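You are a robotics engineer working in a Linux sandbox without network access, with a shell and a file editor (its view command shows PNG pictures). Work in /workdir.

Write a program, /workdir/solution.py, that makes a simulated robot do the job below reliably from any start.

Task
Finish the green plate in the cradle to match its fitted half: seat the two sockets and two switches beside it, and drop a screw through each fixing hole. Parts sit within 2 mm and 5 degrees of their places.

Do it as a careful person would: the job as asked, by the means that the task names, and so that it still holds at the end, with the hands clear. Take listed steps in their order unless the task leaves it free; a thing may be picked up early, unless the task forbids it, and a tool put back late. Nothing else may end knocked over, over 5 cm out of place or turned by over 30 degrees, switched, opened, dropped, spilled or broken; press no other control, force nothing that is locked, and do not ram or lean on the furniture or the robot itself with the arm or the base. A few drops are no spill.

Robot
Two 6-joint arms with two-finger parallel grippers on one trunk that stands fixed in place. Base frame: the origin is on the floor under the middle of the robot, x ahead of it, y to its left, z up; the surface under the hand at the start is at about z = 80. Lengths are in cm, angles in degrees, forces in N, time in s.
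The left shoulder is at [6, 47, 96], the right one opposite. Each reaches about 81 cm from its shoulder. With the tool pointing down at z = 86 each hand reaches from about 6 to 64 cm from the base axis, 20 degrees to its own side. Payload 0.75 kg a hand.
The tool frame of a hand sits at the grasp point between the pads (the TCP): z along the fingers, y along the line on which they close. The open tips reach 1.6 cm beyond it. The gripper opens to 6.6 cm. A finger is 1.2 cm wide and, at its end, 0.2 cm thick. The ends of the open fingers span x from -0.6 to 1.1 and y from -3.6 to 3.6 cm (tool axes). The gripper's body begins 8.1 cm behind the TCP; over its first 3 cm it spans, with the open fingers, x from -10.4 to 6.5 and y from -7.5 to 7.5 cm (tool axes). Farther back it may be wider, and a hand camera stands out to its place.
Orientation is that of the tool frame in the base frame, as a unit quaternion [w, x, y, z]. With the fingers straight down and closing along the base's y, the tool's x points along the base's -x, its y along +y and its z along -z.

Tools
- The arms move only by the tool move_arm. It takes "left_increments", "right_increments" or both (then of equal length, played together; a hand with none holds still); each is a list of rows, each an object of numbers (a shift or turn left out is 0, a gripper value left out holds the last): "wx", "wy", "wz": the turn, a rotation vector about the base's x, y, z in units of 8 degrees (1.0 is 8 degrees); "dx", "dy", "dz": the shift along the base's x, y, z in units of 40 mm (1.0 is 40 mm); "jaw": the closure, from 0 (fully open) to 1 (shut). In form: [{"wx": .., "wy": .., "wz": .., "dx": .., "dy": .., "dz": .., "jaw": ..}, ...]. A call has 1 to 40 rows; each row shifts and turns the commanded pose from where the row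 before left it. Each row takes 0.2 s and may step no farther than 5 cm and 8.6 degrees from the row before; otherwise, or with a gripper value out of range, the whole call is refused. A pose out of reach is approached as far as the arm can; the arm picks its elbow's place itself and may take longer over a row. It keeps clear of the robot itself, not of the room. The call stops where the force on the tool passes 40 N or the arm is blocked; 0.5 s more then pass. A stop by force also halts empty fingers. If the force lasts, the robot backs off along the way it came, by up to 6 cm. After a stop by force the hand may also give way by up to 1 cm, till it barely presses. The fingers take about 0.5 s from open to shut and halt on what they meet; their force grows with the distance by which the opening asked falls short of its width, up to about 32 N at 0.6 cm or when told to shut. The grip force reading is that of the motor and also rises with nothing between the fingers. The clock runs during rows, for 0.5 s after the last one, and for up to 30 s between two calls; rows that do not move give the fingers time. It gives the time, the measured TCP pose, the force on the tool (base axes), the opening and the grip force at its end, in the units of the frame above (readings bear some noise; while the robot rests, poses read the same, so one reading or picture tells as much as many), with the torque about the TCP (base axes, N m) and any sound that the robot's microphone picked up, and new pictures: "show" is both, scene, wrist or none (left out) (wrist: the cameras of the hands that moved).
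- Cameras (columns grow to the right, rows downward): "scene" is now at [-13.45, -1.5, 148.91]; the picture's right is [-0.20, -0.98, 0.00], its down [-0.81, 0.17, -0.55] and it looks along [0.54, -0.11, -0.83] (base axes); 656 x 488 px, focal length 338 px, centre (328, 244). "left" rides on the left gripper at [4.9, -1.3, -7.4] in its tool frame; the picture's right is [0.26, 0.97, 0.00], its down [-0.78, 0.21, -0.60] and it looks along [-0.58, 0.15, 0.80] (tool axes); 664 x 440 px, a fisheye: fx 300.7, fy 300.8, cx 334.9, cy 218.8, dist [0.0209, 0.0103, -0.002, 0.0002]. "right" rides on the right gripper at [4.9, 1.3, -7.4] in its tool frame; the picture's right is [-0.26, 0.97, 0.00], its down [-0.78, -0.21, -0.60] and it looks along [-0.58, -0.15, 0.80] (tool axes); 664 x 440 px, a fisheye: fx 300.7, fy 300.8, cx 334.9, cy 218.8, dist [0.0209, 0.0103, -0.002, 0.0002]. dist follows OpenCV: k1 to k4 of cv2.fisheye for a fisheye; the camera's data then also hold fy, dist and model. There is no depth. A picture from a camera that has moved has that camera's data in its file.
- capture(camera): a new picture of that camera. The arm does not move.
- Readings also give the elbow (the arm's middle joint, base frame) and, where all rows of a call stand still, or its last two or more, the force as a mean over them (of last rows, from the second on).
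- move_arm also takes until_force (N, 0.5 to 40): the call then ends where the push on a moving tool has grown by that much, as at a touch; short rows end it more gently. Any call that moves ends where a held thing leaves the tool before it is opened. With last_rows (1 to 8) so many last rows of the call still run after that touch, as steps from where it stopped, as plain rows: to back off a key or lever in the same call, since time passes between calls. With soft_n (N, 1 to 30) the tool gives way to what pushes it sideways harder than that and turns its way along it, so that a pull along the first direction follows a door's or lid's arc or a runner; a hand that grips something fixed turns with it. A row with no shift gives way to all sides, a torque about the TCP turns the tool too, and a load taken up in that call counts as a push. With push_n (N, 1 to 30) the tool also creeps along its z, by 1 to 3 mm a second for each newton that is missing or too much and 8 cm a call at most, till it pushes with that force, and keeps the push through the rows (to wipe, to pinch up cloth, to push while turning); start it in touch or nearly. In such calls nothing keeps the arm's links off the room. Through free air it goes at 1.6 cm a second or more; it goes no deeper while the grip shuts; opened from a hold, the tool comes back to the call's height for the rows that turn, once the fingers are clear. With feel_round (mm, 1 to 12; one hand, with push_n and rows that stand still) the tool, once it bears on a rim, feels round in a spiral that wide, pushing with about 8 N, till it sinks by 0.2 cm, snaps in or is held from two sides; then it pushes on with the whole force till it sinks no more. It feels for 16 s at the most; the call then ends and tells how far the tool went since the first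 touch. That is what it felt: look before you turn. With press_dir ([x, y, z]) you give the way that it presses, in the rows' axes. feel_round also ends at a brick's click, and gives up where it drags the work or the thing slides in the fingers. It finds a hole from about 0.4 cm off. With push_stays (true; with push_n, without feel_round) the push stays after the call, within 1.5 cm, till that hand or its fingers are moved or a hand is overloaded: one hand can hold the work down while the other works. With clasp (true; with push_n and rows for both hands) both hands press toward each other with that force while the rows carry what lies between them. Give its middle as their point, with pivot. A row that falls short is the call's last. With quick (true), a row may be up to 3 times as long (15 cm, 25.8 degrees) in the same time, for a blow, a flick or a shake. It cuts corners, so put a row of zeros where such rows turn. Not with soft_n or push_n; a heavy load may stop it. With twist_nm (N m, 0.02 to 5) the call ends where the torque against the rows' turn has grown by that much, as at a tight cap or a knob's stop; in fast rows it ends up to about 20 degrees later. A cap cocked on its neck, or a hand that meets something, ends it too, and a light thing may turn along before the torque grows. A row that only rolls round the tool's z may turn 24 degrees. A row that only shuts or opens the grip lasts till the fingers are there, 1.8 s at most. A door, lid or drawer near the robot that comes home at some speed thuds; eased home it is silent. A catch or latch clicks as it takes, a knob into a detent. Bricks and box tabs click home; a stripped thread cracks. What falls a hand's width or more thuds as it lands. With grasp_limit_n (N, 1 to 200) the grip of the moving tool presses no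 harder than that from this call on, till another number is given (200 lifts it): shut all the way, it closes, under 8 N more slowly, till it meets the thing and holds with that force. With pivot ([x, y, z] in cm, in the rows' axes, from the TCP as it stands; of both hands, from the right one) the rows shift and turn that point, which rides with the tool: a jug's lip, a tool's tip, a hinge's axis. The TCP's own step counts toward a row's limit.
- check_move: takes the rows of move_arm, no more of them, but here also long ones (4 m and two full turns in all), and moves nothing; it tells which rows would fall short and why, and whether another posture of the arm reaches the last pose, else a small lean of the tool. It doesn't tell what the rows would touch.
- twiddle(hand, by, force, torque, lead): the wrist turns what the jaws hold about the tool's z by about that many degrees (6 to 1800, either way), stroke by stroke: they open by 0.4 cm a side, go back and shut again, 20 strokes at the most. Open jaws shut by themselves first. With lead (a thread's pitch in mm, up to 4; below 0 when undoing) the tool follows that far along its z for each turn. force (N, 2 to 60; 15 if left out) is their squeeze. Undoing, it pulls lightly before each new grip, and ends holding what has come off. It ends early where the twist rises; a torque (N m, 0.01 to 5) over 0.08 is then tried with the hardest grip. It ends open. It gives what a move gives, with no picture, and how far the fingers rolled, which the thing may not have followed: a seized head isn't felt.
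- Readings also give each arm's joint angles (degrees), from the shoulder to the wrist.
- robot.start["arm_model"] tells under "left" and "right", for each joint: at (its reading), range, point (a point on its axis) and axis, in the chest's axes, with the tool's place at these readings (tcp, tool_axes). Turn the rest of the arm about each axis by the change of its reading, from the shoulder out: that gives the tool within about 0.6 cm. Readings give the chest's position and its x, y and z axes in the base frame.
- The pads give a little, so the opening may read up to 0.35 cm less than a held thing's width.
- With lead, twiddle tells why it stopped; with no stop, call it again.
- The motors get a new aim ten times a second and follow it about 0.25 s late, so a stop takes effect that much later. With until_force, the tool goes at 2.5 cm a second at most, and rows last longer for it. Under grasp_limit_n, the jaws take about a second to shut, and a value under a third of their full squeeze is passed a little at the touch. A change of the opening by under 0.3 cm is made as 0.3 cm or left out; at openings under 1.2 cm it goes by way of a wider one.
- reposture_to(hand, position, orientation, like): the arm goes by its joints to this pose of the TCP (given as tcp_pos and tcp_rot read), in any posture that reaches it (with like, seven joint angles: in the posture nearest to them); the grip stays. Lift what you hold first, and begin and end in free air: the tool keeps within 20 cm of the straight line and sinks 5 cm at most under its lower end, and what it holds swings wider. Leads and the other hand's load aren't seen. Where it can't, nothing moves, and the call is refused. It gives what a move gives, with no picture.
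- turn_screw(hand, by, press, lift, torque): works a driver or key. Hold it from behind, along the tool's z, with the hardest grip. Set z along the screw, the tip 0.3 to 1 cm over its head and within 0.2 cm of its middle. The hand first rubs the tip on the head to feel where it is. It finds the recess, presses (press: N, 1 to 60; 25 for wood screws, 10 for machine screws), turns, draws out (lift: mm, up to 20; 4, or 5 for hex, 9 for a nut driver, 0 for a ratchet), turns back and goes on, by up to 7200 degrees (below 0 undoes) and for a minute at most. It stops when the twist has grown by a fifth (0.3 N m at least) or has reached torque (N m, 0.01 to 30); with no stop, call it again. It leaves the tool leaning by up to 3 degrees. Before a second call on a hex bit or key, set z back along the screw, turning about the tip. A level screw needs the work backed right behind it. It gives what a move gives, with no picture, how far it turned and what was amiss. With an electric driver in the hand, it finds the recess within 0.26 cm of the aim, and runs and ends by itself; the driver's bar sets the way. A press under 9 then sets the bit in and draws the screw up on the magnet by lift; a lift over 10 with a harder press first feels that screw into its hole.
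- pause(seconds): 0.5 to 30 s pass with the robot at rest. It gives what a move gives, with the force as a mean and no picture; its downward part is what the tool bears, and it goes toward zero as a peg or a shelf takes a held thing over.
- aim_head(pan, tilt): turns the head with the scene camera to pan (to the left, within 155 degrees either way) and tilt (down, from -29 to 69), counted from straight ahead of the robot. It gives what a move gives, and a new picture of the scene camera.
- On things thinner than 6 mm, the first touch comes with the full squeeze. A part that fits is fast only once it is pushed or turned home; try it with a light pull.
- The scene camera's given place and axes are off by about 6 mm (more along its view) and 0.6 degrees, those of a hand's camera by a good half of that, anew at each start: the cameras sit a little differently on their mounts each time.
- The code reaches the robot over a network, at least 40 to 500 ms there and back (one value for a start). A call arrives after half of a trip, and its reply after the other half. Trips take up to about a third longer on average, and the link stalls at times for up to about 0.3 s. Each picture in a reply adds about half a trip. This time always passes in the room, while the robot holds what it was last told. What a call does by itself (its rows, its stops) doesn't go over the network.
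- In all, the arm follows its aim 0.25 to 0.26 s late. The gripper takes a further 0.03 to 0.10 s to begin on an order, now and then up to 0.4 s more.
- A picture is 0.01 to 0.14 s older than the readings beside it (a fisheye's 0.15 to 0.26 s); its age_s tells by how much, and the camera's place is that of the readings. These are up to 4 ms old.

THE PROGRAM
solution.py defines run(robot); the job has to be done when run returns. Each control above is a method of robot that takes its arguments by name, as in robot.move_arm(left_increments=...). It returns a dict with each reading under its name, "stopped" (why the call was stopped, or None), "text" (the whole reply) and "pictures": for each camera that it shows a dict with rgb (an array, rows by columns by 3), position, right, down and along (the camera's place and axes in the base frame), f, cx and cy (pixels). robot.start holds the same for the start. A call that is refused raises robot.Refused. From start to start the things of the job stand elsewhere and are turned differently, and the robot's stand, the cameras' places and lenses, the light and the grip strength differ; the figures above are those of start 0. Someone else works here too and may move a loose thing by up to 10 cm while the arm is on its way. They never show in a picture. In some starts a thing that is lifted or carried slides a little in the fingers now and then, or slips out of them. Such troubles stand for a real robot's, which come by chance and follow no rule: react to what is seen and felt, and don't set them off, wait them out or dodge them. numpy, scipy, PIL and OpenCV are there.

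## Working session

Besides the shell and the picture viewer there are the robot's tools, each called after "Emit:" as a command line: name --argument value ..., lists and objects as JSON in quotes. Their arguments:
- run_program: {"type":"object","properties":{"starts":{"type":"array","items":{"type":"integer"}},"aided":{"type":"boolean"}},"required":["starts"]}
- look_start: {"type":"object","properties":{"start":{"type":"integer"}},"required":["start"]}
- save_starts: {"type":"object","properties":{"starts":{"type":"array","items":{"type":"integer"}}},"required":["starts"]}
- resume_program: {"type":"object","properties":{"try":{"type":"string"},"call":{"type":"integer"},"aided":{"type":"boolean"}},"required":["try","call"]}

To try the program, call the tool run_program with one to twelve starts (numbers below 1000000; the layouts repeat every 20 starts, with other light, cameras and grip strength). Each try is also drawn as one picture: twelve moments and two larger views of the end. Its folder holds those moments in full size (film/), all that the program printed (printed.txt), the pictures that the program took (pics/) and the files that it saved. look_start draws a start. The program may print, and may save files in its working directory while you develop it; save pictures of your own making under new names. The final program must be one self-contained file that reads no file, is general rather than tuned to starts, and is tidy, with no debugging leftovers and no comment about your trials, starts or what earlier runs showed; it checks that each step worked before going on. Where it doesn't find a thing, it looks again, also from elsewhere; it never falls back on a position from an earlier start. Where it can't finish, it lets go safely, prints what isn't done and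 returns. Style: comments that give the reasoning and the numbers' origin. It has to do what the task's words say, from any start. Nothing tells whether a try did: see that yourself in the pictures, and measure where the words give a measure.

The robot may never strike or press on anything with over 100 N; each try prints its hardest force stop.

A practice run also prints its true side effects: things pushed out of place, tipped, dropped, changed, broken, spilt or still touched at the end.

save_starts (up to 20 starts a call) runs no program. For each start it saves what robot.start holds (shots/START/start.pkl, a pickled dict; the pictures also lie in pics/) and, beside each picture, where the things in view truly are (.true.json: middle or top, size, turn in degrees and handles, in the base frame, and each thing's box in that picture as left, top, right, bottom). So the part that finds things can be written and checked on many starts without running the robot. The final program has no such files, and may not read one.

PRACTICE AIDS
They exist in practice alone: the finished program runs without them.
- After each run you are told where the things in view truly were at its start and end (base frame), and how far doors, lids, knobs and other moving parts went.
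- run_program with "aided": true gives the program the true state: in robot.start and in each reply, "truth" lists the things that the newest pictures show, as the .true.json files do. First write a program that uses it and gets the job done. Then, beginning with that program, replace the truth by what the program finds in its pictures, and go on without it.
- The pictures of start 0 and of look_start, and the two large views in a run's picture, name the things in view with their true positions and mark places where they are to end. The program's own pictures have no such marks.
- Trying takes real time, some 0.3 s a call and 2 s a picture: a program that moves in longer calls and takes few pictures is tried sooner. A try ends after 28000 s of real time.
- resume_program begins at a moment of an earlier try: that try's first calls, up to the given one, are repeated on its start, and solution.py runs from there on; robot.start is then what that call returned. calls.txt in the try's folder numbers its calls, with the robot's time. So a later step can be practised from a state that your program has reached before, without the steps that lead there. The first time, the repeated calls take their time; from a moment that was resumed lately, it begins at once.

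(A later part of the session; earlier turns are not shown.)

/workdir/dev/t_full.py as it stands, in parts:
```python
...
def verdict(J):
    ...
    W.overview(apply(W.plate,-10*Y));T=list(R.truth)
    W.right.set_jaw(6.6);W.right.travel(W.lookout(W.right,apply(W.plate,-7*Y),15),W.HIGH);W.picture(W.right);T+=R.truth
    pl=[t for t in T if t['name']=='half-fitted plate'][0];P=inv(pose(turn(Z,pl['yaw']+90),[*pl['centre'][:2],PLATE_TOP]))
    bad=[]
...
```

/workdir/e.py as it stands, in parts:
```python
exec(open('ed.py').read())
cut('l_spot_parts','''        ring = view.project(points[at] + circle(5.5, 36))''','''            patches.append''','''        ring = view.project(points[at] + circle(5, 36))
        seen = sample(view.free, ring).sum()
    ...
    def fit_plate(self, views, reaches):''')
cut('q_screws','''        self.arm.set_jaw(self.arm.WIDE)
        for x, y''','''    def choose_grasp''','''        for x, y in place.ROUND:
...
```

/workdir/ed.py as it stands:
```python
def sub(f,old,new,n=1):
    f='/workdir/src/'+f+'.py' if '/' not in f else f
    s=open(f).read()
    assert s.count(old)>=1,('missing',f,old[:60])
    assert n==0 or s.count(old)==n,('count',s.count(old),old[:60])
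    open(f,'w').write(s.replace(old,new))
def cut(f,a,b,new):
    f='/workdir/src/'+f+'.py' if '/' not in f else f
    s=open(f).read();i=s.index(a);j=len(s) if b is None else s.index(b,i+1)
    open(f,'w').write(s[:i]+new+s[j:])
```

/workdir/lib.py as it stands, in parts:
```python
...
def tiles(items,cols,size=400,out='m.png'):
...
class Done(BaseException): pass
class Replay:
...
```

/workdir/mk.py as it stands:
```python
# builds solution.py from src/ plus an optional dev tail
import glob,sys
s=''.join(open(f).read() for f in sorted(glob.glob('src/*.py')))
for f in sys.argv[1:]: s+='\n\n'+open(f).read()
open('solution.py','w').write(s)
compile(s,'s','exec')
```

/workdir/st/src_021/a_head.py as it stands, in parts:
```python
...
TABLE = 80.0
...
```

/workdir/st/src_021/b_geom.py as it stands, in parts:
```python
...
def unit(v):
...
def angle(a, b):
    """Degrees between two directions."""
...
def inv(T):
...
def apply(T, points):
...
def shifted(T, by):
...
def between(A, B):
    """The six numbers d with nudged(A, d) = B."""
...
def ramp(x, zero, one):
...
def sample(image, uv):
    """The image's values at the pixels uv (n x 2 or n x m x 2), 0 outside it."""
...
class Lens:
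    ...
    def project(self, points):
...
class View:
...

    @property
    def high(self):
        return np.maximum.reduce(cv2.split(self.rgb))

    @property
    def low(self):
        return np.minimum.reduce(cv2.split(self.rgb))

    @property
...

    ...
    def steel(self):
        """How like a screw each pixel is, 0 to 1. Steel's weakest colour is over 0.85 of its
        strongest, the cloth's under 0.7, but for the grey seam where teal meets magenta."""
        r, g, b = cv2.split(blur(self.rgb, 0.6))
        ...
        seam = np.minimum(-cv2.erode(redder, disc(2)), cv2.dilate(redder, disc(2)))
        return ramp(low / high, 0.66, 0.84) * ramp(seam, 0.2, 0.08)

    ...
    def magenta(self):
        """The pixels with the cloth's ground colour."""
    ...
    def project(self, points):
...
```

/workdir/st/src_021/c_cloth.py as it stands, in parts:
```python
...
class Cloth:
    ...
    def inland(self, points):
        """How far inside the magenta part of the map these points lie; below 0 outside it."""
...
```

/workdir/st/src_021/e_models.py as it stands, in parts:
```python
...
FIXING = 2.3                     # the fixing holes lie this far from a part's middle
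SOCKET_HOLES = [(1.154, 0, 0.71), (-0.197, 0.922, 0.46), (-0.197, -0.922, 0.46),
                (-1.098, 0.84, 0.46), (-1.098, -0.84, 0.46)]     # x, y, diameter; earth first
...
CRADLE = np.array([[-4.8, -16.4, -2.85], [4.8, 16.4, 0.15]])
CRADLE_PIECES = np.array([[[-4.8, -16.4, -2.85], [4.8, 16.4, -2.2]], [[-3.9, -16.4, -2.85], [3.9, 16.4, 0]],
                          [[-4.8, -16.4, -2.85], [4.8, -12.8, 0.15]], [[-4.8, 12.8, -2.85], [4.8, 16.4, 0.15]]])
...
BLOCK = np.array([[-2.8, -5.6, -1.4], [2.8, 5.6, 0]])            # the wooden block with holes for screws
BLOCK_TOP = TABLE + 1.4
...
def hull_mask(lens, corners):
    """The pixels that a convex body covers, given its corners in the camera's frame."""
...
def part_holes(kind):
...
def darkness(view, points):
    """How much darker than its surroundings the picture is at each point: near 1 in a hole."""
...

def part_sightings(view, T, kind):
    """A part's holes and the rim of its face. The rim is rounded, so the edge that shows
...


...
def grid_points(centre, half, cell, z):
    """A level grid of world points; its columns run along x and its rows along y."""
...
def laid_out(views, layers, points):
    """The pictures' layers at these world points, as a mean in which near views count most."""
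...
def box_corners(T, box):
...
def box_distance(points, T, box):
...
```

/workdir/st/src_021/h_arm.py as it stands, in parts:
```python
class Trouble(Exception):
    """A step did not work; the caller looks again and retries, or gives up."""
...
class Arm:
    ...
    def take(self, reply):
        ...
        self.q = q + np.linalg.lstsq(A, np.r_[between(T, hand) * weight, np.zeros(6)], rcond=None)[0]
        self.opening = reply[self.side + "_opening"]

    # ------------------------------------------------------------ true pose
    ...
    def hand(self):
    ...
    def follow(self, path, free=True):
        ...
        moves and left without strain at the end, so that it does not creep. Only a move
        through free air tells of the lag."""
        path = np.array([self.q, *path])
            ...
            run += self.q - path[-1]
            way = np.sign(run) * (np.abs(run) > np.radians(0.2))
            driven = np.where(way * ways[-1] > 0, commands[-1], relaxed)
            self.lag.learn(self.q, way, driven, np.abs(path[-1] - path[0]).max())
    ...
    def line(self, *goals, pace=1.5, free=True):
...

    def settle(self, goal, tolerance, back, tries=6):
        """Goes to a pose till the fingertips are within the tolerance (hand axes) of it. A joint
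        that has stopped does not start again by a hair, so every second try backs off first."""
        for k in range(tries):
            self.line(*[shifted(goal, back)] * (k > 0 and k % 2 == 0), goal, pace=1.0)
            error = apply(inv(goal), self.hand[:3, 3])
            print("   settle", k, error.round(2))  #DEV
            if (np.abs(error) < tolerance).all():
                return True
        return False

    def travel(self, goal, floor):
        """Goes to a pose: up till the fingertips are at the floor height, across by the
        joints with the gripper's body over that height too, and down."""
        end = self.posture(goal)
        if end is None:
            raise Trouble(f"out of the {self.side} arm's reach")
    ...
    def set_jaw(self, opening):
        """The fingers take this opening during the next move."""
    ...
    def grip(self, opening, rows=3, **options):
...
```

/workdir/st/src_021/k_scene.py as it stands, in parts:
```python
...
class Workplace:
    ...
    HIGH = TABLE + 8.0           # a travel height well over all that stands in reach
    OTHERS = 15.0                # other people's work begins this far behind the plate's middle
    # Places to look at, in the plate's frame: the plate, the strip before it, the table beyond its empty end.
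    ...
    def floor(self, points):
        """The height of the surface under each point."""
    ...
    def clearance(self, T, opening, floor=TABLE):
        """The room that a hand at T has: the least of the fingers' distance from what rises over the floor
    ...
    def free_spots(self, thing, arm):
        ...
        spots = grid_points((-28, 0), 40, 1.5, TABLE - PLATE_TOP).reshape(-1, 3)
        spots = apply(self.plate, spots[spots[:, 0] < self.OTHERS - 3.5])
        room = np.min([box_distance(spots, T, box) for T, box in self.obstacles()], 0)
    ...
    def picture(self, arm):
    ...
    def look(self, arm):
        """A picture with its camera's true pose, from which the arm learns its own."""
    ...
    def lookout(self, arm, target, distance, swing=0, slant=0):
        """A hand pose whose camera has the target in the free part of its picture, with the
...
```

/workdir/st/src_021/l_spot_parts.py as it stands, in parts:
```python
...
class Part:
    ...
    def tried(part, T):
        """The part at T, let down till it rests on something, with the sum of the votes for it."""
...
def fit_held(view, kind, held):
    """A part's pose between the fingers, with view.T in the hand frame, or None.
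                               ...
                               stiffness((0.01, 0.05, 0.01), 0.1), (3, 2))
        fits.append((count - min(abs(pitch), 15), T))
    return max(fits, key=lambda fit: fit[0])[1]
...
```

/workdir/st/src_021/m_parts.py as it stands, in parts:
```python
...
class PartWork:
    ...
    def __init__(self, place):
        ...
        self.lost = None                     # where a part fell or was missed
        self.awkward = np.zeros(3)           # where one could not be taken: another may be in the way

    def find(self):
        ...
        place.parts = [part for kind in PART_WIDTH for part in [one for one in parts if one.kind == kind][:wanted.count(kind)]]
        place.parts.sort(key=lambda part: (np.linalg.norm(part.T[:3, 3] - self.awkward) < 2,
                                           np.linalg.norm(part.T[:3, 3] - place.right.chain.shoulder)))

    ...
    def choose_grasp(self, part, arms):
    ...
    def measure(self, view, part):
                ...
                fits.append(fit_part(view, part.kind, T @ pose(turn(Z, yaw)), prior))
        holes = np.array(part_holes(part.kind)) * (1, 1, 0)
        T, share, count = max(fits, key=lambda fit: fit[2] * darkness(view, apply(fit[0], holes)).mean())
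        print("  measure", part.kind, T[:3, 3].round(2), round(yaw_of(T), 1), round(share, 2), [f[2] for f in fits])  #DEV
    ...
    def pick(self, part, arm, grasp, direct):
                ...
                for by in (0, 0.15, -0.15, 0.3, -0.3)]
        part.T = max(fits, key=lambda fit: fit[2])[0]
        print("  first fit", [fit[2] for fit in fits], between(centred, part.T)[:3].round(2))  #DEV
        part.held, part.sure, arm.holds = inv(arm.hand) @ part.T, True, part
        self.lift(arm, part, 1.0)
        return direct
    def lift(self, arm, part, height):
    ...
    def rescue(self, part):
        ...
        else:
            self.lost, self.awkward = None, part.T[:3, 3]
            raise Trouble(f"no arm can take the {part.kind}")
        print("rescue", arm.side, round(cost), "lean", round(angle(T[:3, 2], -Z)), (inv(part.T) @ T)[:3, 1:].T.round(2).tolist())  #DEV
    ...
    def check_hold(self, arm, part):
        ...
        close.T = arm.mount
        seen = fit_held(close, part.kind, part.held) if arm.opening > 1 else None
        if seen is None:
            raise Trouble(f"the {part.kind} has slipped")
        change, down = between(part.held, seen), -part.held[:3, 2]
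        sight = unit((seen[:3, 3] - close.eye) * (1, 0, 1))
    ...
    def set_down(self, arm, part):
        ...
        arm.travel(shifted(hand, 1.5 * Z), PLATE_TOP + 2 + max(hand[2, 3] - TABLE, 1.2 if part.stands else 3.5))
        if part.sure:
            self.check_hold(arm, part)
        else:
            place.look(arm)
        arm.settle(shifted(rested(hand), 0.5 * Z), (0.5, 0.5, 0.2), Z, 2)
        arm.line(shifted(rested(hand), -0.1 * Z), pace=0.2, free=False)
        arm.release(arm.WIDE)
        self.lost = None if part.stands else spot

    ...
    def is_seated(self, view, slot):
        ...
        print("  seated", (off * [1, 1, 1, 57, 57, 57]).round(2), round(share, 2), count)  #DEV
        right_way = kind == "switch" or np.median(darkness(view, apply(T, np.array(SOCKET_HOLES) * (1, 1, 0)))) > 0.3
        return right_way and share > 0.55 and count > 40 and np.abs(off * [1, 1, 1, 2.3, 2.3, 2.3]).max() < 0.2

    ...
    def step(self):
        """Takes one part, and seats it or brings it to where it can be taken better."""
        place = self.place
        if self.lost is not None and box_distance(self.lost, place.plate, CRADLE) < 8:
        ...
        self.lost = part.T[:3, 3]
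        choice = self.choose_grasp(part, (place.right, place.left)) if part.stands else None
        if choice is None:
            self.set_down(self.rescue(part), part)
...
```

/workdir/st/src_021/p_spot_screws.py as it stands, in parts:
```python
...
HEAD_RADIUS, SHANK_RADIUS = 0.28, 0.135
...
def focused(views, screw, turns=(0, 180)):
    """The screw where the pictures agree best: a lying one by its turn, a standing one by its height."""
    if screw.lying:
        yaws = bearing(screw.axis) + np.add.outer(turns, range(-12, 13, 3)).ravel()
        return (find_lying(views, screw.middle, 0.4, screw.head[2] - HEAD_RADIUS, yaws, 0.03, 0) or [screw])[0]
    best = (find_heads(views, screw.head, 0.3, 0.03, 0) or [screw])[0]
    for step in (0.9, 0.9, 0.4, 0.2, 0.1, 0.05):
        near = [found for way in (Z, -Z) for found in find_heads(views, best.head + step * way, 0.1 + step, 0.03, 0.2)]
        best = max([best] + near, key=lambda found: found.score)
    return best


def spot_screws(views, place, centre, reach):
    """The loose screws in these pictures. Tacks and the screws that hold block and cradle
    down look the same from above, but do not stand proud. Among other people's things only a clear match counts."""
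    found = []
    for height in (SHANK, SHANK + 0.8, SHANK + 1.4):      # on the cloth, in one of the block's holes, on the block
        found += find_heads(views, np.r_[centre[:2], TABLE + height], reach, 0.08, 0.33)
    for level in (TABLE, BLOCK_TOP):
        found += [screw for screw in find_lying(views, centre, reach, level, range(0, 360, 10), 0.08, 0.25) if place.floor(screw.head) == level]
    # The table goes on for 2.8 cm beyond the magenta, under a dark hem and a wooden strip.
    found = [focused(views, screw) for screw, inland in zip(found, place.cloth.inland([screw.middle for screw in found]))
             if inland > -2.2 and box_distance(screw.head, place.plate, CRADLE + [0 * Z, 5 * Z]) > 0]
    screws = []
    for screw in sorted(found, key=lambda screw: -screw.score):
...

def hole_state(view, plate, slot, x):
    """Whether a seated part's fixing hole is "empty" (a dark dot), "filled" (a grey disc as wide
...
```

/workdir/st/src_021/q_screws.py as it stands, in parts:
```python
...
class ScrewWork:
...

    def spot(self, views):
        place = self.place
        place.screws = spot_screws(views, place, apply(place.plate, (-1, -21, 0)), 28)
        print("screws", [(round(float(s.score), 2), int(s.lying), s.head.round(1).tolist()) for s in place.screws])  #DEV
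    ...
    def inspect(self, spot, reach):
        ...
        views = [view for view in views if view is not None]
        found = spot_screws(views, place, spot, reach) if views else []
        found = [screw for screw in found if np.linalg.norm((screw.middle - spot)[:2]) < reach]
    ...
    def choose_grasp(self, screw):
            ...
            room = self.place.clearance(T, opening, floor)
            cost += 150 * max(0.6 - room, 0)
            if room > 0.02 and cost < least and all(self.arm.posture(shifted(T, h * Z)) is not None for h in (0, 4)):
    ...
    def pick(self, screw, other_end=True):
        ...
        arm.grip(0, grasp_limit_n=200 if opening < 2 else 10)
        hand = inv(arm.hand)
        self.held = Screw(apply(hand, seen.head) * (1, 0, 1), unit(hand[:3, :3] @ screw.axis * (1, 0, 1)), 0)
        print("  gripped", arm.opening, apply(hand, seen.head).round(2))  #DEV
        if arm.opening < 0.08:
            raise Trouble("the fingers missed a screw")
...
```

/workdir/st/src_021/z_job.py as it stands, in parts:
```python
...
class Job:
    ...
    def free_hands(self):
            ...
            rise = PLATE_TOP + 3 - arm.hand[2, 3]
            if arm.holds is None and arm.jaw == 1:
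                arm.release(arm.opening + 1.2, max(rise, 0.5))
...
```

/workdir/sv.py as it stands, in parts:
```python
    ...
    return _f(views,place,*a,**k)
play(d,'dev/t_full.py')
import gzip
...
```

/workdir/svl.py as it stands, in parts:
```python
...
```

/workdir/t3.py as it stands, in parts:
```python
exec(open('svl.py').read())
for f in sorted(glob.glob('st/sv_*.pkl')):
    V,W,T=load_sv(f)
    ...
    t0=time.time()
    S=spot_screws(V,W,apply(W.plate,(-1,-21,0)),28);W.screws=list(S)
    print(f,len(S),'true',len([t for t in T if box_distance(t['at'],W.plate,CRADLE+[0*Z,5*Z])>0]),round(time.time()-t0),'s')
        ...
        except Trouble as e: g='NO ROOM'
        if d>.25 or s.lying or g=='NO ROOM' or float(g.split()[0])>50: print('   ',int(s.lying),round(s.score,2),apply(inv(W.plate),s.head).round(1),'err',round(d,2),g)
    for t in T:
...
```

```bash
cd /workdir && python3 - <<'E'
exec(open('ed.py').read())
sub('m_parts','''        print("  first fit", [fit[2] for fit in fits], between''','''        print("  first fit", part.kind, round(angle(-Z, part.T[:3, 3] - view.eye)), [(fit[2], round(float(darkness(view, apply(fit[0], [FIXING * X, -FIXING * X])).mean()), 2), round(float((fit[0] - centred)[:3, 3] @ aside), 2)) for fit in fits], between''')
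E
cat > t11.py <<'E'
exec(open('lib.py').read())
import builtins
R=Replay(sys.argv[1]);OUT=[]
def checkpoint(J):
    if not J.place.empty: raise Done()
def print(*a):
    if str(a[0]).strip() in('first fit',): OUT.append(' '.join(map(str,a[1:])))
say=lambda *a:0
try: run(R)
except Done: pass
builtins.print(sys.argv[1]+'\n'+'\n'.join(o.replace(', ',' ') for o in OUT if 'switch' in o))
E
ls runs | grep ^021 | xargs -P2 -n1 python3 t11.py
```

```text
021_start61
switch 53 [(56 0.58 -0.3) (25 0.02 0.3) (53 0.62 -0.3) (24 0.02 0.3) (53 0.62 -0.3)] [0.1  0.29 0.  ]
switch 18 [(52 0.57 0.01) (47 0.52 0.03) (51 0.57 0.01) (37 0.48 0.09) (21 0.02 -0.44)] [-0.    0.01  0.  ]
switch 29 [(45 0.31 -0.0) (40 0.08 0.08) (90 0.63 -0.08) (42 0.08 0.08) (89 0.63 -0.08)] [-0.01  0.08  0.  ]
021_start63
switch 54 [(57 0.68 -0.02) (59 0.68 -0.0) (57 0.68 -0.03) (53 0.67 0.01) (59 0.66 -0.06)] [ 0.01 -0.01  0.  ]
switch 44 [(53 0.73 -0.07) (53 0.73 -0.06) (53 0.73 -0.07) (11 0.0 0.3) (53 0.73 -0.07)] [ 0.07 -0.01  0.  ]
switch 30 [(56 0.75 -0.02) (65 0.75 0.01) (56 0.75 -0.02) (33 0.13 0.19) (16 0.62 -0.12)] [-0.  0.  0.]
021_start64
switch 17 [(62 0.66 0.01) (63 0.66 0.01) (63 0.66 0.01) (17 0.0 0.34) (22 0.0 -0.51)] [ 0.01  0.02 -0.  ]
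switch 31 [(53 0.67 0.08) (44 0.33 0.17) (63 0.67 0.07) (58 0.04 0.26) (20 0.0 -0.49)] [ 0.06 -0.05  0.  ]
switch 41 [(58 0.7 0.01) (59 0.7 0.01) (59 0.7 0.0) (53 0.72 0.04) (16 0.01 -0.38)] [-0.01  0.01 -0.  ]
switch 30 [(40 0.62 0.03) (58 0.02 0.21) (39 0.64 0.03) (60 0.02 0.21) (44 0.59 -0.03)] [ 0.11 -0.18  0.  ]
021_start67
switch 27 [(84 0.57 -0.02) (41 0.09 0.14) (82 0.57 -0.02) (41 0.09 0.14) (84 0.57 -0.02)] [0.   0.02 0.  ]
switch 40 [(56 0.65 -0.03) (65 0.65 -0.01) (56 0.65 -0.03) (24 0.0 0.3) (56 0.65 -0.03)] [ 0.02 -0.02  0.  ]
021_start69
switch 41 [(66 0.65 0.09) (66 0.65 0.09) (64 0.65 0.09) (67 0.64 0.1) (23 0.05 -0.52)] [-0.06 -0.08  0.  ]
switch 42 [(54 0.67 -0.06) (35 0.37 0.13) (54 0.67 -0.06) (32 0.02 0.28) (54 0.67 -0.06)] [-0.01 -0.06  0.  ]
switch 28 [(96 0.62 -0.01) (51 0.07 0.17) (96 0.62 -0.01) (51 0.07 0.17) (97 0.62 -0.01)] [0.01 0.01 0.  ]
021_start70
switch 43 [(54 0.7 -0.08) (34 0.0 0.24) (58 0.72 -0.09) (34 0.0 0.24) (57 0.74 -0.12)] [-0.03 -0.08  0.  ]
switch 31 [(81 0.59 -0.04) (60 0.04 0.15) (83 0.59 -0.04) (61 0.04 0.15) (86 0.59 -0.04)] [-0.01  0.04  0.  ]
switch 54 [(81 0.72 0.04) (81 0.72 0.04) (81 0.72 0.04) (83 0.72 0.04) (81 0.72 0.04)] [-0.03  0.03 -0.  ]
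switch 31 [(82 0.58 0.08) (81 0.58 0.08) (86 0.58 0.08) (58 0.02 0.28) (21 0.0 -0.49)] [ 0.05 -0.06  0.  ]
021_start77
switch 30 [(51 0.51 -0.01) (48 0.55 0.03) (51 0.51 -0.01) (59 0.02 0.24) (1 0.01 -0.3)] [ 0.11 -0.21  0.  ]
switch 63 [(21 0.0 0.22) (23 0.0 0.22) (11 0.01 -0.48) (21 0.0 0.22) (13 0.01 -0.49)] [-0.14  0.32 -0.  ]
switch 31 [(57 0.56 -0.02) (56 0.01 0.22) (57 0.56 -0.02) (57 0.01 0.22) (58 0.56 -0.02)] [0.02 0.03 0.  ]
021_start79
switch 19 [(60 0.62 0.07) (60 0.62 0.07) (60 0.62 0.06) (43 0.58 0.16) (19 0.0 -0.41)] [-0.03  0.06  0.  ]
switch 78 [(40 0.17 -0.2) (25 0.22 -0.09) (35 0.16 -0.23) (25 0.13 0.07) (36 0.16 -0.23)] [0.1  0.17 0.  ]
switch 31 [(89 0.54 -0.02) (52 0.06 0.18) (86 0.54 -0.02) (53 0.06 0.18) (82 0.53 -0.02)] [0.01 0.01 0.  ]
```

```bash
cd /workdir && cat > e1.py <<'E'
exec(open('ed.py').read())
# parts
cut('m_parts','        part.T = max(fits, key=lambda fit: fit[2])[0]','        self.lift(arm, part, 1.0)','''        T = max(fits, key=lambda fit: fit[2] * holes_show(view, part.kind, fit[0]))[0]
        part.sure = holes_show(view, part.kind, T) > 0.3        # a steeply tilted hand sees the face edge-on
        part.T = T if part.sure else centred
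        print("  first fit", part.sure, [fit[2] for fit in fits], between(centred, part.T)[:3].round(2))  #DEV
        part.held, arm.holds = inv(arm.hand) @ part.T, part
''')
sub('m_parts','''        holes = np.array(part_holes(part.kind)) * (1, 1, 0)
        T, share, count = max(fits, key=lambda fit: fit[2] * darkness(view, apply(fit[0], holes)).mean())''','''        T, share, count = max(fits, key=lambda fit: fit[2] * holes_show(view, part.kind, fit[0]))''')
sub('m_parts','''        right_way = kind == "switch" or np.median(darkness(view, apply(T, np.array(SOCKET_HOLES) * (1, 1, 0)))) > 0.3
''','''        right_way = kind == "switch" or np.median(darkness(view, apply(T, np.multiply(SOCKET_HOLES, (1, 1, 0))))) > 0.3
''')
sub('e_models','''def part_sightings(''','''def holes_show(view, kind, T):
    """The mean darkness where a part at T has its holes: about 0.6 if they are there, under 0.1 if 2 mm off."""
    return darkness(view, apply(T, np.multiply(part_holes(kind), (1, 1, 0)))).mean()


def part_sightings(''')
sub('m_parts','''        seen = fit_held(close, part.kind, part.held) if arm.opening > 1 else None
        if seen is None:
            raise Trouble(f"the {part.kind} has slipped")
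''','''        if arm.opening < 1:
            raise Trouble(f"the {part.kind} has slipped")
        seen = fit_held(close, part.kind, part.held) if part.sure else None
        if seen is None:
            part.sure = False
            return
''')
sub('m_parts','''        if part.sure:
            self.check_hold(arm, part)
        else:
            place.look(arm)
''','''        self.check_hold(arm, part)
''')
sub('m_parts','''        if arm.opening < 1:
            raise Trouble(f"the {part.kind} has slipped")''','''        if arm.opening < 0.2:
            raise Trouble(f"the {part.kind} has slipped out")''')
sub('m_parts','self.lost = None if part.stands else spot','self.lost = None if part.sure else spot')
sub('l_spot_parts','count - min(abs(pitch), 15)','count - min(2 * abs(pitch), 22)')
sub('m_parts','''        self.awkward = np.zeros(3)           # where one could not be taken: another may be in the way
''','''        self.tried = []                      # the places at which parts were to be taken

    def tries(self, part):
        return sum(np.linalg.norm((part.T[:3, 3] - spot)[:2]) < 1.5 for spot in self.tried)
''')
sub('m_parts','''(np.linalg.norm(part.T[:3, 3] - self.awkward) < 2,
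                                           np.linalg''','''(self.tries(part), np.linalg''')
sub('m_parts','''            self.lost, self.awkward = None, part.T[:3, 3]
''','''            self.lost = None                 # another part may be in the way, and goes first
''')
sub('m_parts','''        choice = self.choose_grasp(part, (place.right, place.left)) if part.stands else None
''','''        self.tried.append(self.lost)
        choice = self.choose_grasp(part, (place.right, place.left)) if part.stands and self.tries(part) % 3 else None
''')
sub('m_parts','''        """Takes one part, and seats it or brings it to where it can be taken better."""''','''        """Takes one part, and seats it or brings it to where it can be taken better.
        One that has twice not been got as a standing part is then taken as a tumbled one."""''')
sub('m_parts','''        self.lost = None if part.sure else spot
''','''        self.lost, self.tried = None if part.sure else spot, []
''')
# scene
sub('k_scene','''    OTHERS = 15.0                # other people's work begins this far behind the plate's middle''','''    OTHERS = 11.0                # other people's work begins this far behind the plate's middle''')
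sub('k_scene','self.OTHERS - 3.5','self.OTHERS - 4')
# arm
sub('h_arm','''        self.opening = reply[self.side + "_opening"]
''','''        self.opening, self.force = reply[self.side + "_opening"], reply[self.side + "_force"]
''')
cut('h_arm','    def settle','    def travel','''    def settle(self, goal, tolerance, back, tries=6):
        """Goes to a pose till the fingertips are within the tolerance (hand axes) of it. A joint
        that has stopped does not start again by a hair, so every second try backs off first.
        In free air the upward force reads under 4 N; what a blocked arm has learnt is void."""
        lag = copy.copy(self.lag)
        for k in range(tries):
            self.line(*[shifted(goal, back)] * (k > 0 and k % 2 == 0), goal, pace=1.0)
            error = apply(inv(goal), self.hand[:3, 3])
            print("   settle", k, error.round(2), self.force[2])  #DEV
            if (np.abs(error) < tolerance).all():
                return
            if self.force[2] > 7 and self.hand[2, 3] - goal[2, 3] > 0.25:
                self.lag = lag
                raise Trouble(f"the {self.side} hand has met something")

''')
sub('h_arm','''            way = np.sign(run) * (np.abs(run) > np.radians(0.2))
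''','''            short = path[-1] - self.q
            stuck = (np.abs(run) < np.radians(0.2)) & (np.abs(short) > np.radians(0.3))
            way = np.where(stuck, np.sign(short), np.sign(run) * (np.abs(run) > np.radians(0.2)))
''')
sub('h_arm','''        through free air tells of the lag."""''','''        through free air tells of the lag; a joint that stayed stuck has at least the friction that held it."""''')
# steel
sub('b_geom','''        return ramp(low / high, 0.66, 0.84) * ramp(seam, 0.2, 0.08)''','''        return ramp(low / high, 0.66, 0.84) * ramp(seam, 0.2, 0.08) * ramp(redder, -0.15, -0.05)''')
sub('b_geom','''the cloth's under 0.7, but for the grey seam where teal meets magenta."""''','''the cloth's under 0.7, but for teal under glare and the grey seam where it meets magenta."""''')
# screws
cut('p_spot_screws','def spot_screws','def hole_state','''def unhidden(views, *fixtures):
    """Copies of the views that leave out what the tops of these (pose, box) hide."""
    views = [copy.copy(view) for view in views]
    for view, (T, box) in itertools.product(views, fixtures):
        if T is not None:
            top = np.array([[*box[0, :2], box[1, 2]], box[1]])
            view.free = view.free * ~hull_mask(view.lens, box_corners(inv(view.T) @ T, top))
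    return views


def spot_screws(views, place, centre, reach, least):
    """The loose screws in these pictures; they score 0.4 to 0.8. Tacks and the screws that hold
    block and cradle down look the same from above, but do not stand proud."""
    def on_table(screws, views):
        """The table goes on for 2.8 cm beyond the magenta, under a dark hem and a wooden strip."""
        return [focused(views, screw) for screw, inland in zip(screws, place.cloth.inland([one.middle for one in screws]))
                if inland > -2.2 and box_distance(screw.head, place.plate, CRADLE + [0 * Z, 5 * Z]) > 0]
    views, found = unhidden(views, *((place.plate, box) for box in CRADLE_PIECES[1:])), []
    for height in (SHANK, SHANK + 0.8, SHANK + 1.4):      # on the cloth, in one of the block's holes, on the block
        found += on_table(find_heads(views, np.r_[centre[:2], TABLE + height], reach, 0.08, least - 0.02), views)
    for level, seen in ((BLOCK_TOP, views), (TABLE, unhidden(views, (place.block, BLOCK)))):
        lying = find_lying(seen, centre, reach, level, range(0, 360, 10), 0.08, least - 0.1)
        found += on_table([screw for screw in lying if place.floor(screw.head) == level], seen)
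    screws = []
    for screw in sorted(found, key=lambda screw: -screw.score):
        proud = screw.lying or 0.4 < screw.head[2] - place.floor(screw.head) < SHANK + 0.25
        in_clutter = apply(inv(place.plate), screw.head)[0] > place.OTHERS + 4
        if (proud and screw.score > (0.6 if in_clutter else least)
                and all(box_distance(screw.head, other.T, other.box) > 0.3 for other in screws)):
            screws.append(screw)
    return screws


''')
sub('q_screws','''    def spot(self, views):
        place = self.place
        place.screws = spot_screws(views, place, apply(place.plate, (-1, -21, 0)), 28)''','''    @property
    def least(self):
        """The score from which a match counts; it sinks when the table has to be searched again."""
        return 0.35 - 0.025 * min(self.searches, 3)

    def spot(self, views):
        place = self.place
        place.screws = spot_screws(views, place, apply(place.plate, (-1, -21, 0)), 28, self.least)''')
sub('q_screws','spot_screws(views, place, spot, reach) if','spot_screws(views, place, spot, reach, self.least) if')
sub('q_screws','cost += 150 * max(0.6 - room, 0)','cost += 150 * max(0.6 - room, 0) + 300 * max(0.25 - room, 0)')
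cut('q_screws','        if screw.lying:\n            seen = focused','        hand = inv(arm.hand)','''        if screw.lying:
            seen = focused([view], screw, [0])
            seen = seen if seen.score > 0.4 and np.linalg.norm(seen.head - screw.head) < 0.18 else screw
        else:
            seen = next(iter(find_heads([view], screw.head, 0.4, 0.02, self.least - 0.1)), None)
            if seen is None or np.linalg.norm(seen.head - screw.head) > 0.35:
                raise Trouble("a screw is not where it was seen")
        print("  seen", round(float(seen.score), 2), (seen.head - screw.head).round(2))  #DEV
        grasp = shifted(grasp, seen.head - screw.head)
        # Beside a wall the fingers come down a little off it, and then go in along their edges.
        entry = max((shifted(grasp, by * unit(grasp[:3, 0] * (1, 1, 0))) for by in (0, 0.3, -0.3)),
                    key=lambda T: min(round(place.clearance(T, opening, place.floor(screw.head)), 1), 0.3))
        arm.set_jaw(opening)
        arm.settle(shifted(entry, max(1.1, TABLE + 2.3 - grasp[2, 3]) * Z), (0.12, 0.12, 0.2), 0.5 * Z)
        if screw.lying:
            arm.settle(shifted(entry, 0.3 * Z), (0.12, 0.12, 0.15), 0.5 * Z)
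            arm.line(shifted(grasp, 0.2 * Z), shifted(grasp, -0.1 * Z), pace=0.15, free=False)
        else:
            arm.settle(grasp, (0.13, 0.1, 0.1), 0.3 * Z, 4)
        # The full squeeze would flick a screw away that is not taken by its head; 2 mm short of its width give 10 N.
        arm.grip(0 if by_head else (1.8 if opening > 2 else 2 * SHANK_RADIUS) - 0.2, grasp_limit_n=200)
''')
sub('q_screws','if arm.opening < 0.08:','if by_head and arm.opening < 0.08:')
sub('z_job','if arm.holds is None and arm.jaw == 1:','if arm.holds is None and arm.jaw > 0.9:')
sub('dev/t_full.py','W.picture(W.right);T+=R.truth','''W.picture(W.right);T+=R.truth
    W.right.travel(W.lookout(W.right,apply(W.plate,(2,-2,0)),15),W.HIGH);W.picture(W.right);T+=R.truth''')
sub('t3.py'.join(['./','']),'(-1,-21,0)),28)','(-1,-21,0)),28,.35)')
E
python3 e1.py && sed -i "s/for f in sorted(glob.glob('st\/sv_\*.pkl')):/for f in sorted(glob.glob('st\/sv_*_3?.pkl'))[int(sys.argv[1])::2]:/; s/if d>.25 or s.lying or/if d>.25 or s.score<.5 or/; s/>50: print/>70: print/; s/,round(d,2),g)/,round(d,2),g*int(d<1))/" t3.py && (python3 t3.py 0 > /tmp/a & python3 t3.py 1; wait; cat /tmp/a) | grep -v '1 0.[34].*\[ *-1[56]\.[0-9]* *-4'
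```

```text
st/sv_018_21_31.pkl 10 true 8 8 s
    0 0.69 [ -5.9 -23.5  -1.2] err 0.33  151 (1.6, True) axis [0.5  0.   0.87] room 0.09
    missed [ -6.2 -23.4  -2. ] 22
st/sv_018_23_31.pkl 9 true 8 7 s
st/sv_019_41_31.pkl 10 true 8 8 s
    0 0.76 [ -5.9 -23.5  -1.2] err 0.32  173 (1.6, True) axis [0.34 0.   0.94] room 0.04
    missed [ -6.2 -23.4  -2. ] 22
st/sv_019_49_31.pkl 10 true 8 8 s
    1 0.61 [  1.1 -16.9  -2.6] err 0.07  144 (1.0, False) axis [-1.    0.   -0.09] room 0.64
    1 0.35 [-7.4  0.6 -2.6] err 14.01 
st/sv_019_52_31.pkl 9 true 8 7 s
    1 0.36 [-14.9 -15.9  -2.6] err 0.85  50 (1.6, True) axis [-1.    0.   -0.09] room 3.44
st/sv_020_44_31.pkl 9 true 8 8 s
    0 0.72 [ -2.5 -16.9  -1.3] err 0.12  113 (1.6, True) axis [0.34 0.   0.94] room 0.27
st/sv_020_48_31.pkl 9 true 8 7 s
st/sv_020_53_31.pkl 10 true 8 8 s
    1 0.38 [ -4.7 -15.1  -2.6] err 4.51 
    1 0.35 [ 8.6  3.8 -2.6] err 24.5 
st/sv_020_56_31.pkl 9 true 8 8 s
    1 0.35 [ -4.8 -15.   -2.6] err 4.68 
st/sv_021_63_31.pkl 12 true 8 8 s
    1 0.39 [ 8.6  3.8 -2.6] err 27.75 
    1 0.38 [-7.4  0.7 -2.6] err 23.4 
    1 0.35 [-7.3 -1.4 -2.6] err 22.86 
st/sv_021_67_31.pkl 8 true 8 7 s
    1 0.61 [ -5.1 -15.4  -2.6] err 0.03  152 (1.0, False) axis [-1.    0.   -0.09] room 0.64
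st/sv_021_70_31.pkl 9 true 8 8 s
    0 0.69 [ -2.3 -24.9  -0.2] err 0.25  0 (1.6, True) axis [0.34 0.   0.94] room 1.04
    missed [ -2.1 -25.   -0.8] 24
st/sv_021_79_31.pkl 8 true 8 8 s
st/sv_018_20_31.pkl 9 true 8 9 s
st/sv_018_22_31.pkl 10 true 8 8 s
    0 0.42 [-15.9 -29.3  -1.4] err 9.64 
st/sv_019_40_31.pkl 9 true 8 8 s
st/sv_019_45_31.pkl 10 true 8 7 s
    1 0.39 [  7.5 -40.3  -2.6] err 0.15  20 (1.6, True) axis [1.   0.   0.09] room 7.66
st/sv_019_51_31.pkl 11 true 8 8 s
st/sv_020_43_31.pkl 9 true 8 9 s
    1 0.36 [ 8.6  3.8 -2.6] err 27.77 
st/sv_020_46_31.pkl 9 true 8 7 s
st/sv_020_50_31.pkl 12 true 8 8 s
st/sv_020_55_31.pkl 10 true 8 10 s
    1 0.4 [10.1  6.4 -2.6] err 28.38 
    1 0.39 [ 8.5  3.8 -2.6] err 25.49 
    1 0.35 [ 8.1  1.8 -2.6] err 22.16 
    missed [-15.5 -25.7  -1.9] 0
st/sv_021_61_31.pkl 11 true 8 8 s
    0 0.77 [ -5.9 -23.5  -1.2] err 0.34  151 (1.6, True) axis [0.5  0.   0.87] room 0.09
    missed [ -6.2 -23.4  -2. ] 22
st/sv_021_64_31.pkl 12 true 8 7 s
    0 0.49 [ -2.5 -16.9  -1.2] err 0.15  111 (1.6, True) axis [0.34 0.   0.94] room 0.29
    0 0.49 [  4.7 -27.2  -1.1] err 0.09  0 (1.6, True) axis [0.34 0.   0.94] room 3.83
    0 0.48 [ -1.8 -36.8  -1.2] err 0.11  1 (1.6, True) axis [0.34 0.   0.94] room 2.8
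    1 0.38 [-7.4  0.7 -2.6] err 17.46 
st/sv_021_69_31.pkl 10 true 8 8 s
    1 0.6 [  1.1 -16.9  -2.6] err 0.1  144 (1.0, False) axis [-1.    0.   -0.09] room 0.76
st/sv_021_77_31.pkl 8 true 8 7 s
    0 0.49 [ 8.7 -6.8 -1.2] err 0.11  0 (1.6, True) axis [0.34 0.   0.94] room 2.27
```

```bash
cd /workdir && cat > t5.py <<'E'
exec(open('svl.py').read())
I=[]
for f in sorted(glob.glob('st/sv_*_3?.pkl')):
    V,W,T=load_sv(f)
    for t in T:
        if apply(inv(W.plate),t['at'])[0]<-14.7 and t['tilt']<10:
            h=t['at']+.78*Z;s=focused(V,Screw(h,-Z,0));print(f,apply(inv(W.plate),t['at']).round(1),round(s.score,2),(s.head-h).round(2),np.round(W.cloth.inland([h]),1),[round(float(s.score),2) for s in find_heads(V,np.r_[h[:2],81.7],1,.08,.2)])
            vs=sorted([v for v in V if sample(v.free,v.project(h[None]))[0]>.5],key=lambda v:np.linalg.norm(v.eye-h))
            g=grid_points(h,1.5,.02,h[2]-.07)
            for v in vs[:3]: I.append((sample(v.rgb,v.project(g)),(75,75),75,f'{f[10:12]} {np.linalg.norm(v.eye-h):.0f}'))
            I.append((255*laid_out(V,lambda v:[v.steel],g)[...,0],(75,75),75,round(s.score,2)))
tiles(I,8,180)
E
python3 t5.py
```

```text
st/sv_018_20_31.pkl [-15.6 -22.7  -1.9] 0.68 [0.   0.06 0.05] [-0.7] [0.65, 0.29, 0.21]
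st/sv_019_40_31.pkl [-15.6 -22.7  -1.9] 0.77 [-0.03  0.06  0.1 ] [-0.7] [0.74, 0.27, 0.21]
st/sv_020_43_31.pkl [-14.7 -27.6  -1.9] 0.76 [ 0.09 -0.06  0.  ] [0.1] [0.75, 0.25]
st/sv_020_46_31.pkl [-15.6 -29.4  -1.9] 0.51 [ 0.09 -0.06  0.2 ] [-0.8] [0.47, 0.25, 0.23]
st/sv_020_55_31.pkl [-15.5 -25.7  -1.9] 0.54 [0.03 0.   0.35] [-0.7] [0.47, 0.44, 0.28, 0.25, 0.21]
st/sv_021_77_31.pkl [-14.8 -21.2  -1.9] 0.69 [ 0.06  0.   -0.05] [0.] [0.7, 0.23]
st/sv_021_79_31.pkl [-15.4 -22.3  -1.9] 0.59 [ 0.09 -0.03  0.1 ] [-0.6] [0.56, 0.28, 0.26, 0.26, 0.24]
```

View /workdir/m.png

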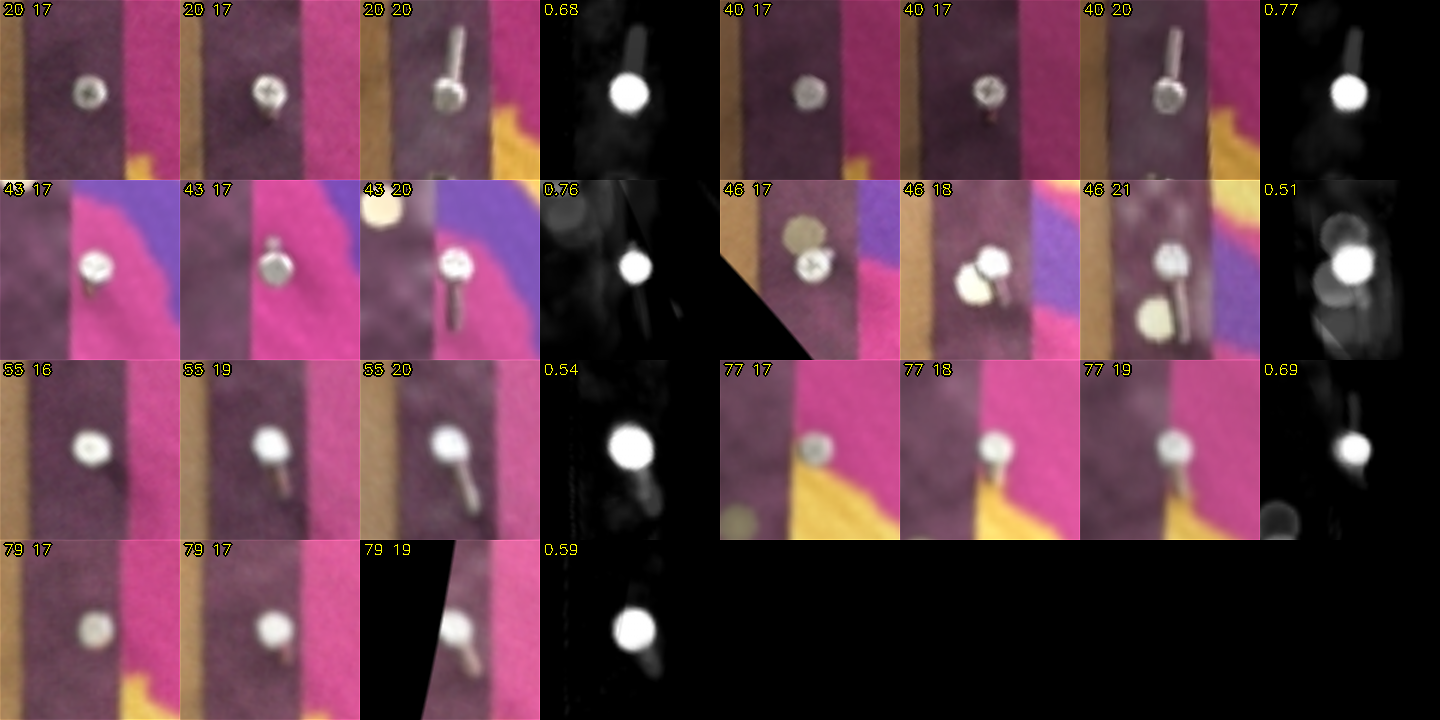

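```bash
cd /workdir && cat > e1.py <<'E'
exec(open('ed.py').read())
sub('p_spot_screws','''        proud = screw.lying or 0.4 < screw.head[2] - place.floor(screw.head) < SHANK + 0.25
''','''        height = screw.head[2] - place.floor(screw.head)
        proud = screw.lying or 0.4 < height < SHANK + 0.6
        if proud and height > SHANK:                      # a bright head looks wider, and so higher, than it is
            screw = (find_heads(views, screw.head + (SHANK - height) * Z, 0.4, 0.03, 0) or [screw])[0]
''')
E
python3 e1.py && python3 t2.py 2>&1 | tail -12 | cut -c1-200; python3 mk.py dev/rec.py dev/t_full.py
```

```text
Traceback (most recent call last):
  File "/workdir/t2.py", line 2, in <module>
    d=sys.argv[1]
      ~~~~~~~~^^^
IndexError: list index out of range
```

```bash
cd /workdir && ls src dev && wc -l src/*.py solution.py && cat mk.py
```

```text
dev:
arm0.py
base0.py
j0.py
kin0.py
rec.py
state.py
t_drop.py
t_fine.py
t_full.py
t_parts.py
t_peck.py
t_peck2.py
t_survey.py

src:
a_head.py
b_geom.py
c_cloth.py
d_edges.py
e_models.py
g_chain.py
h_arm.py
k_scene.py
l_spot_parts.py
m_parts.py
p_spot_screws.py
q_screws.py
z_job.py
    12 src/a_head.py
   231 src/b_geom.py
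   214 src/c_cloth.py
    87 src/d_edges.py
   224 src/e_models.py
    76 src/g_chain.py
   253 src/h_arm.py
   227 src/k_scene.py
   144 src/l_spot_parts.py
   351 src/m_parts.py
   149 src/p_spot_screws.py
   326 src/q_screws.py
    87 src/z_job.py
  2435 solution.py
  4816 total
# builds solution.py from src/ plus an optional dev tail
import glob,sys
s=''.join(open(f).read() for f in sorted(glob.glob('src/*.py')))
for f in sys.argv[1:]: s+='\n\n'+open(f).read()
open('solution.py','w').write(s)
compile(s,'s','exec')
```

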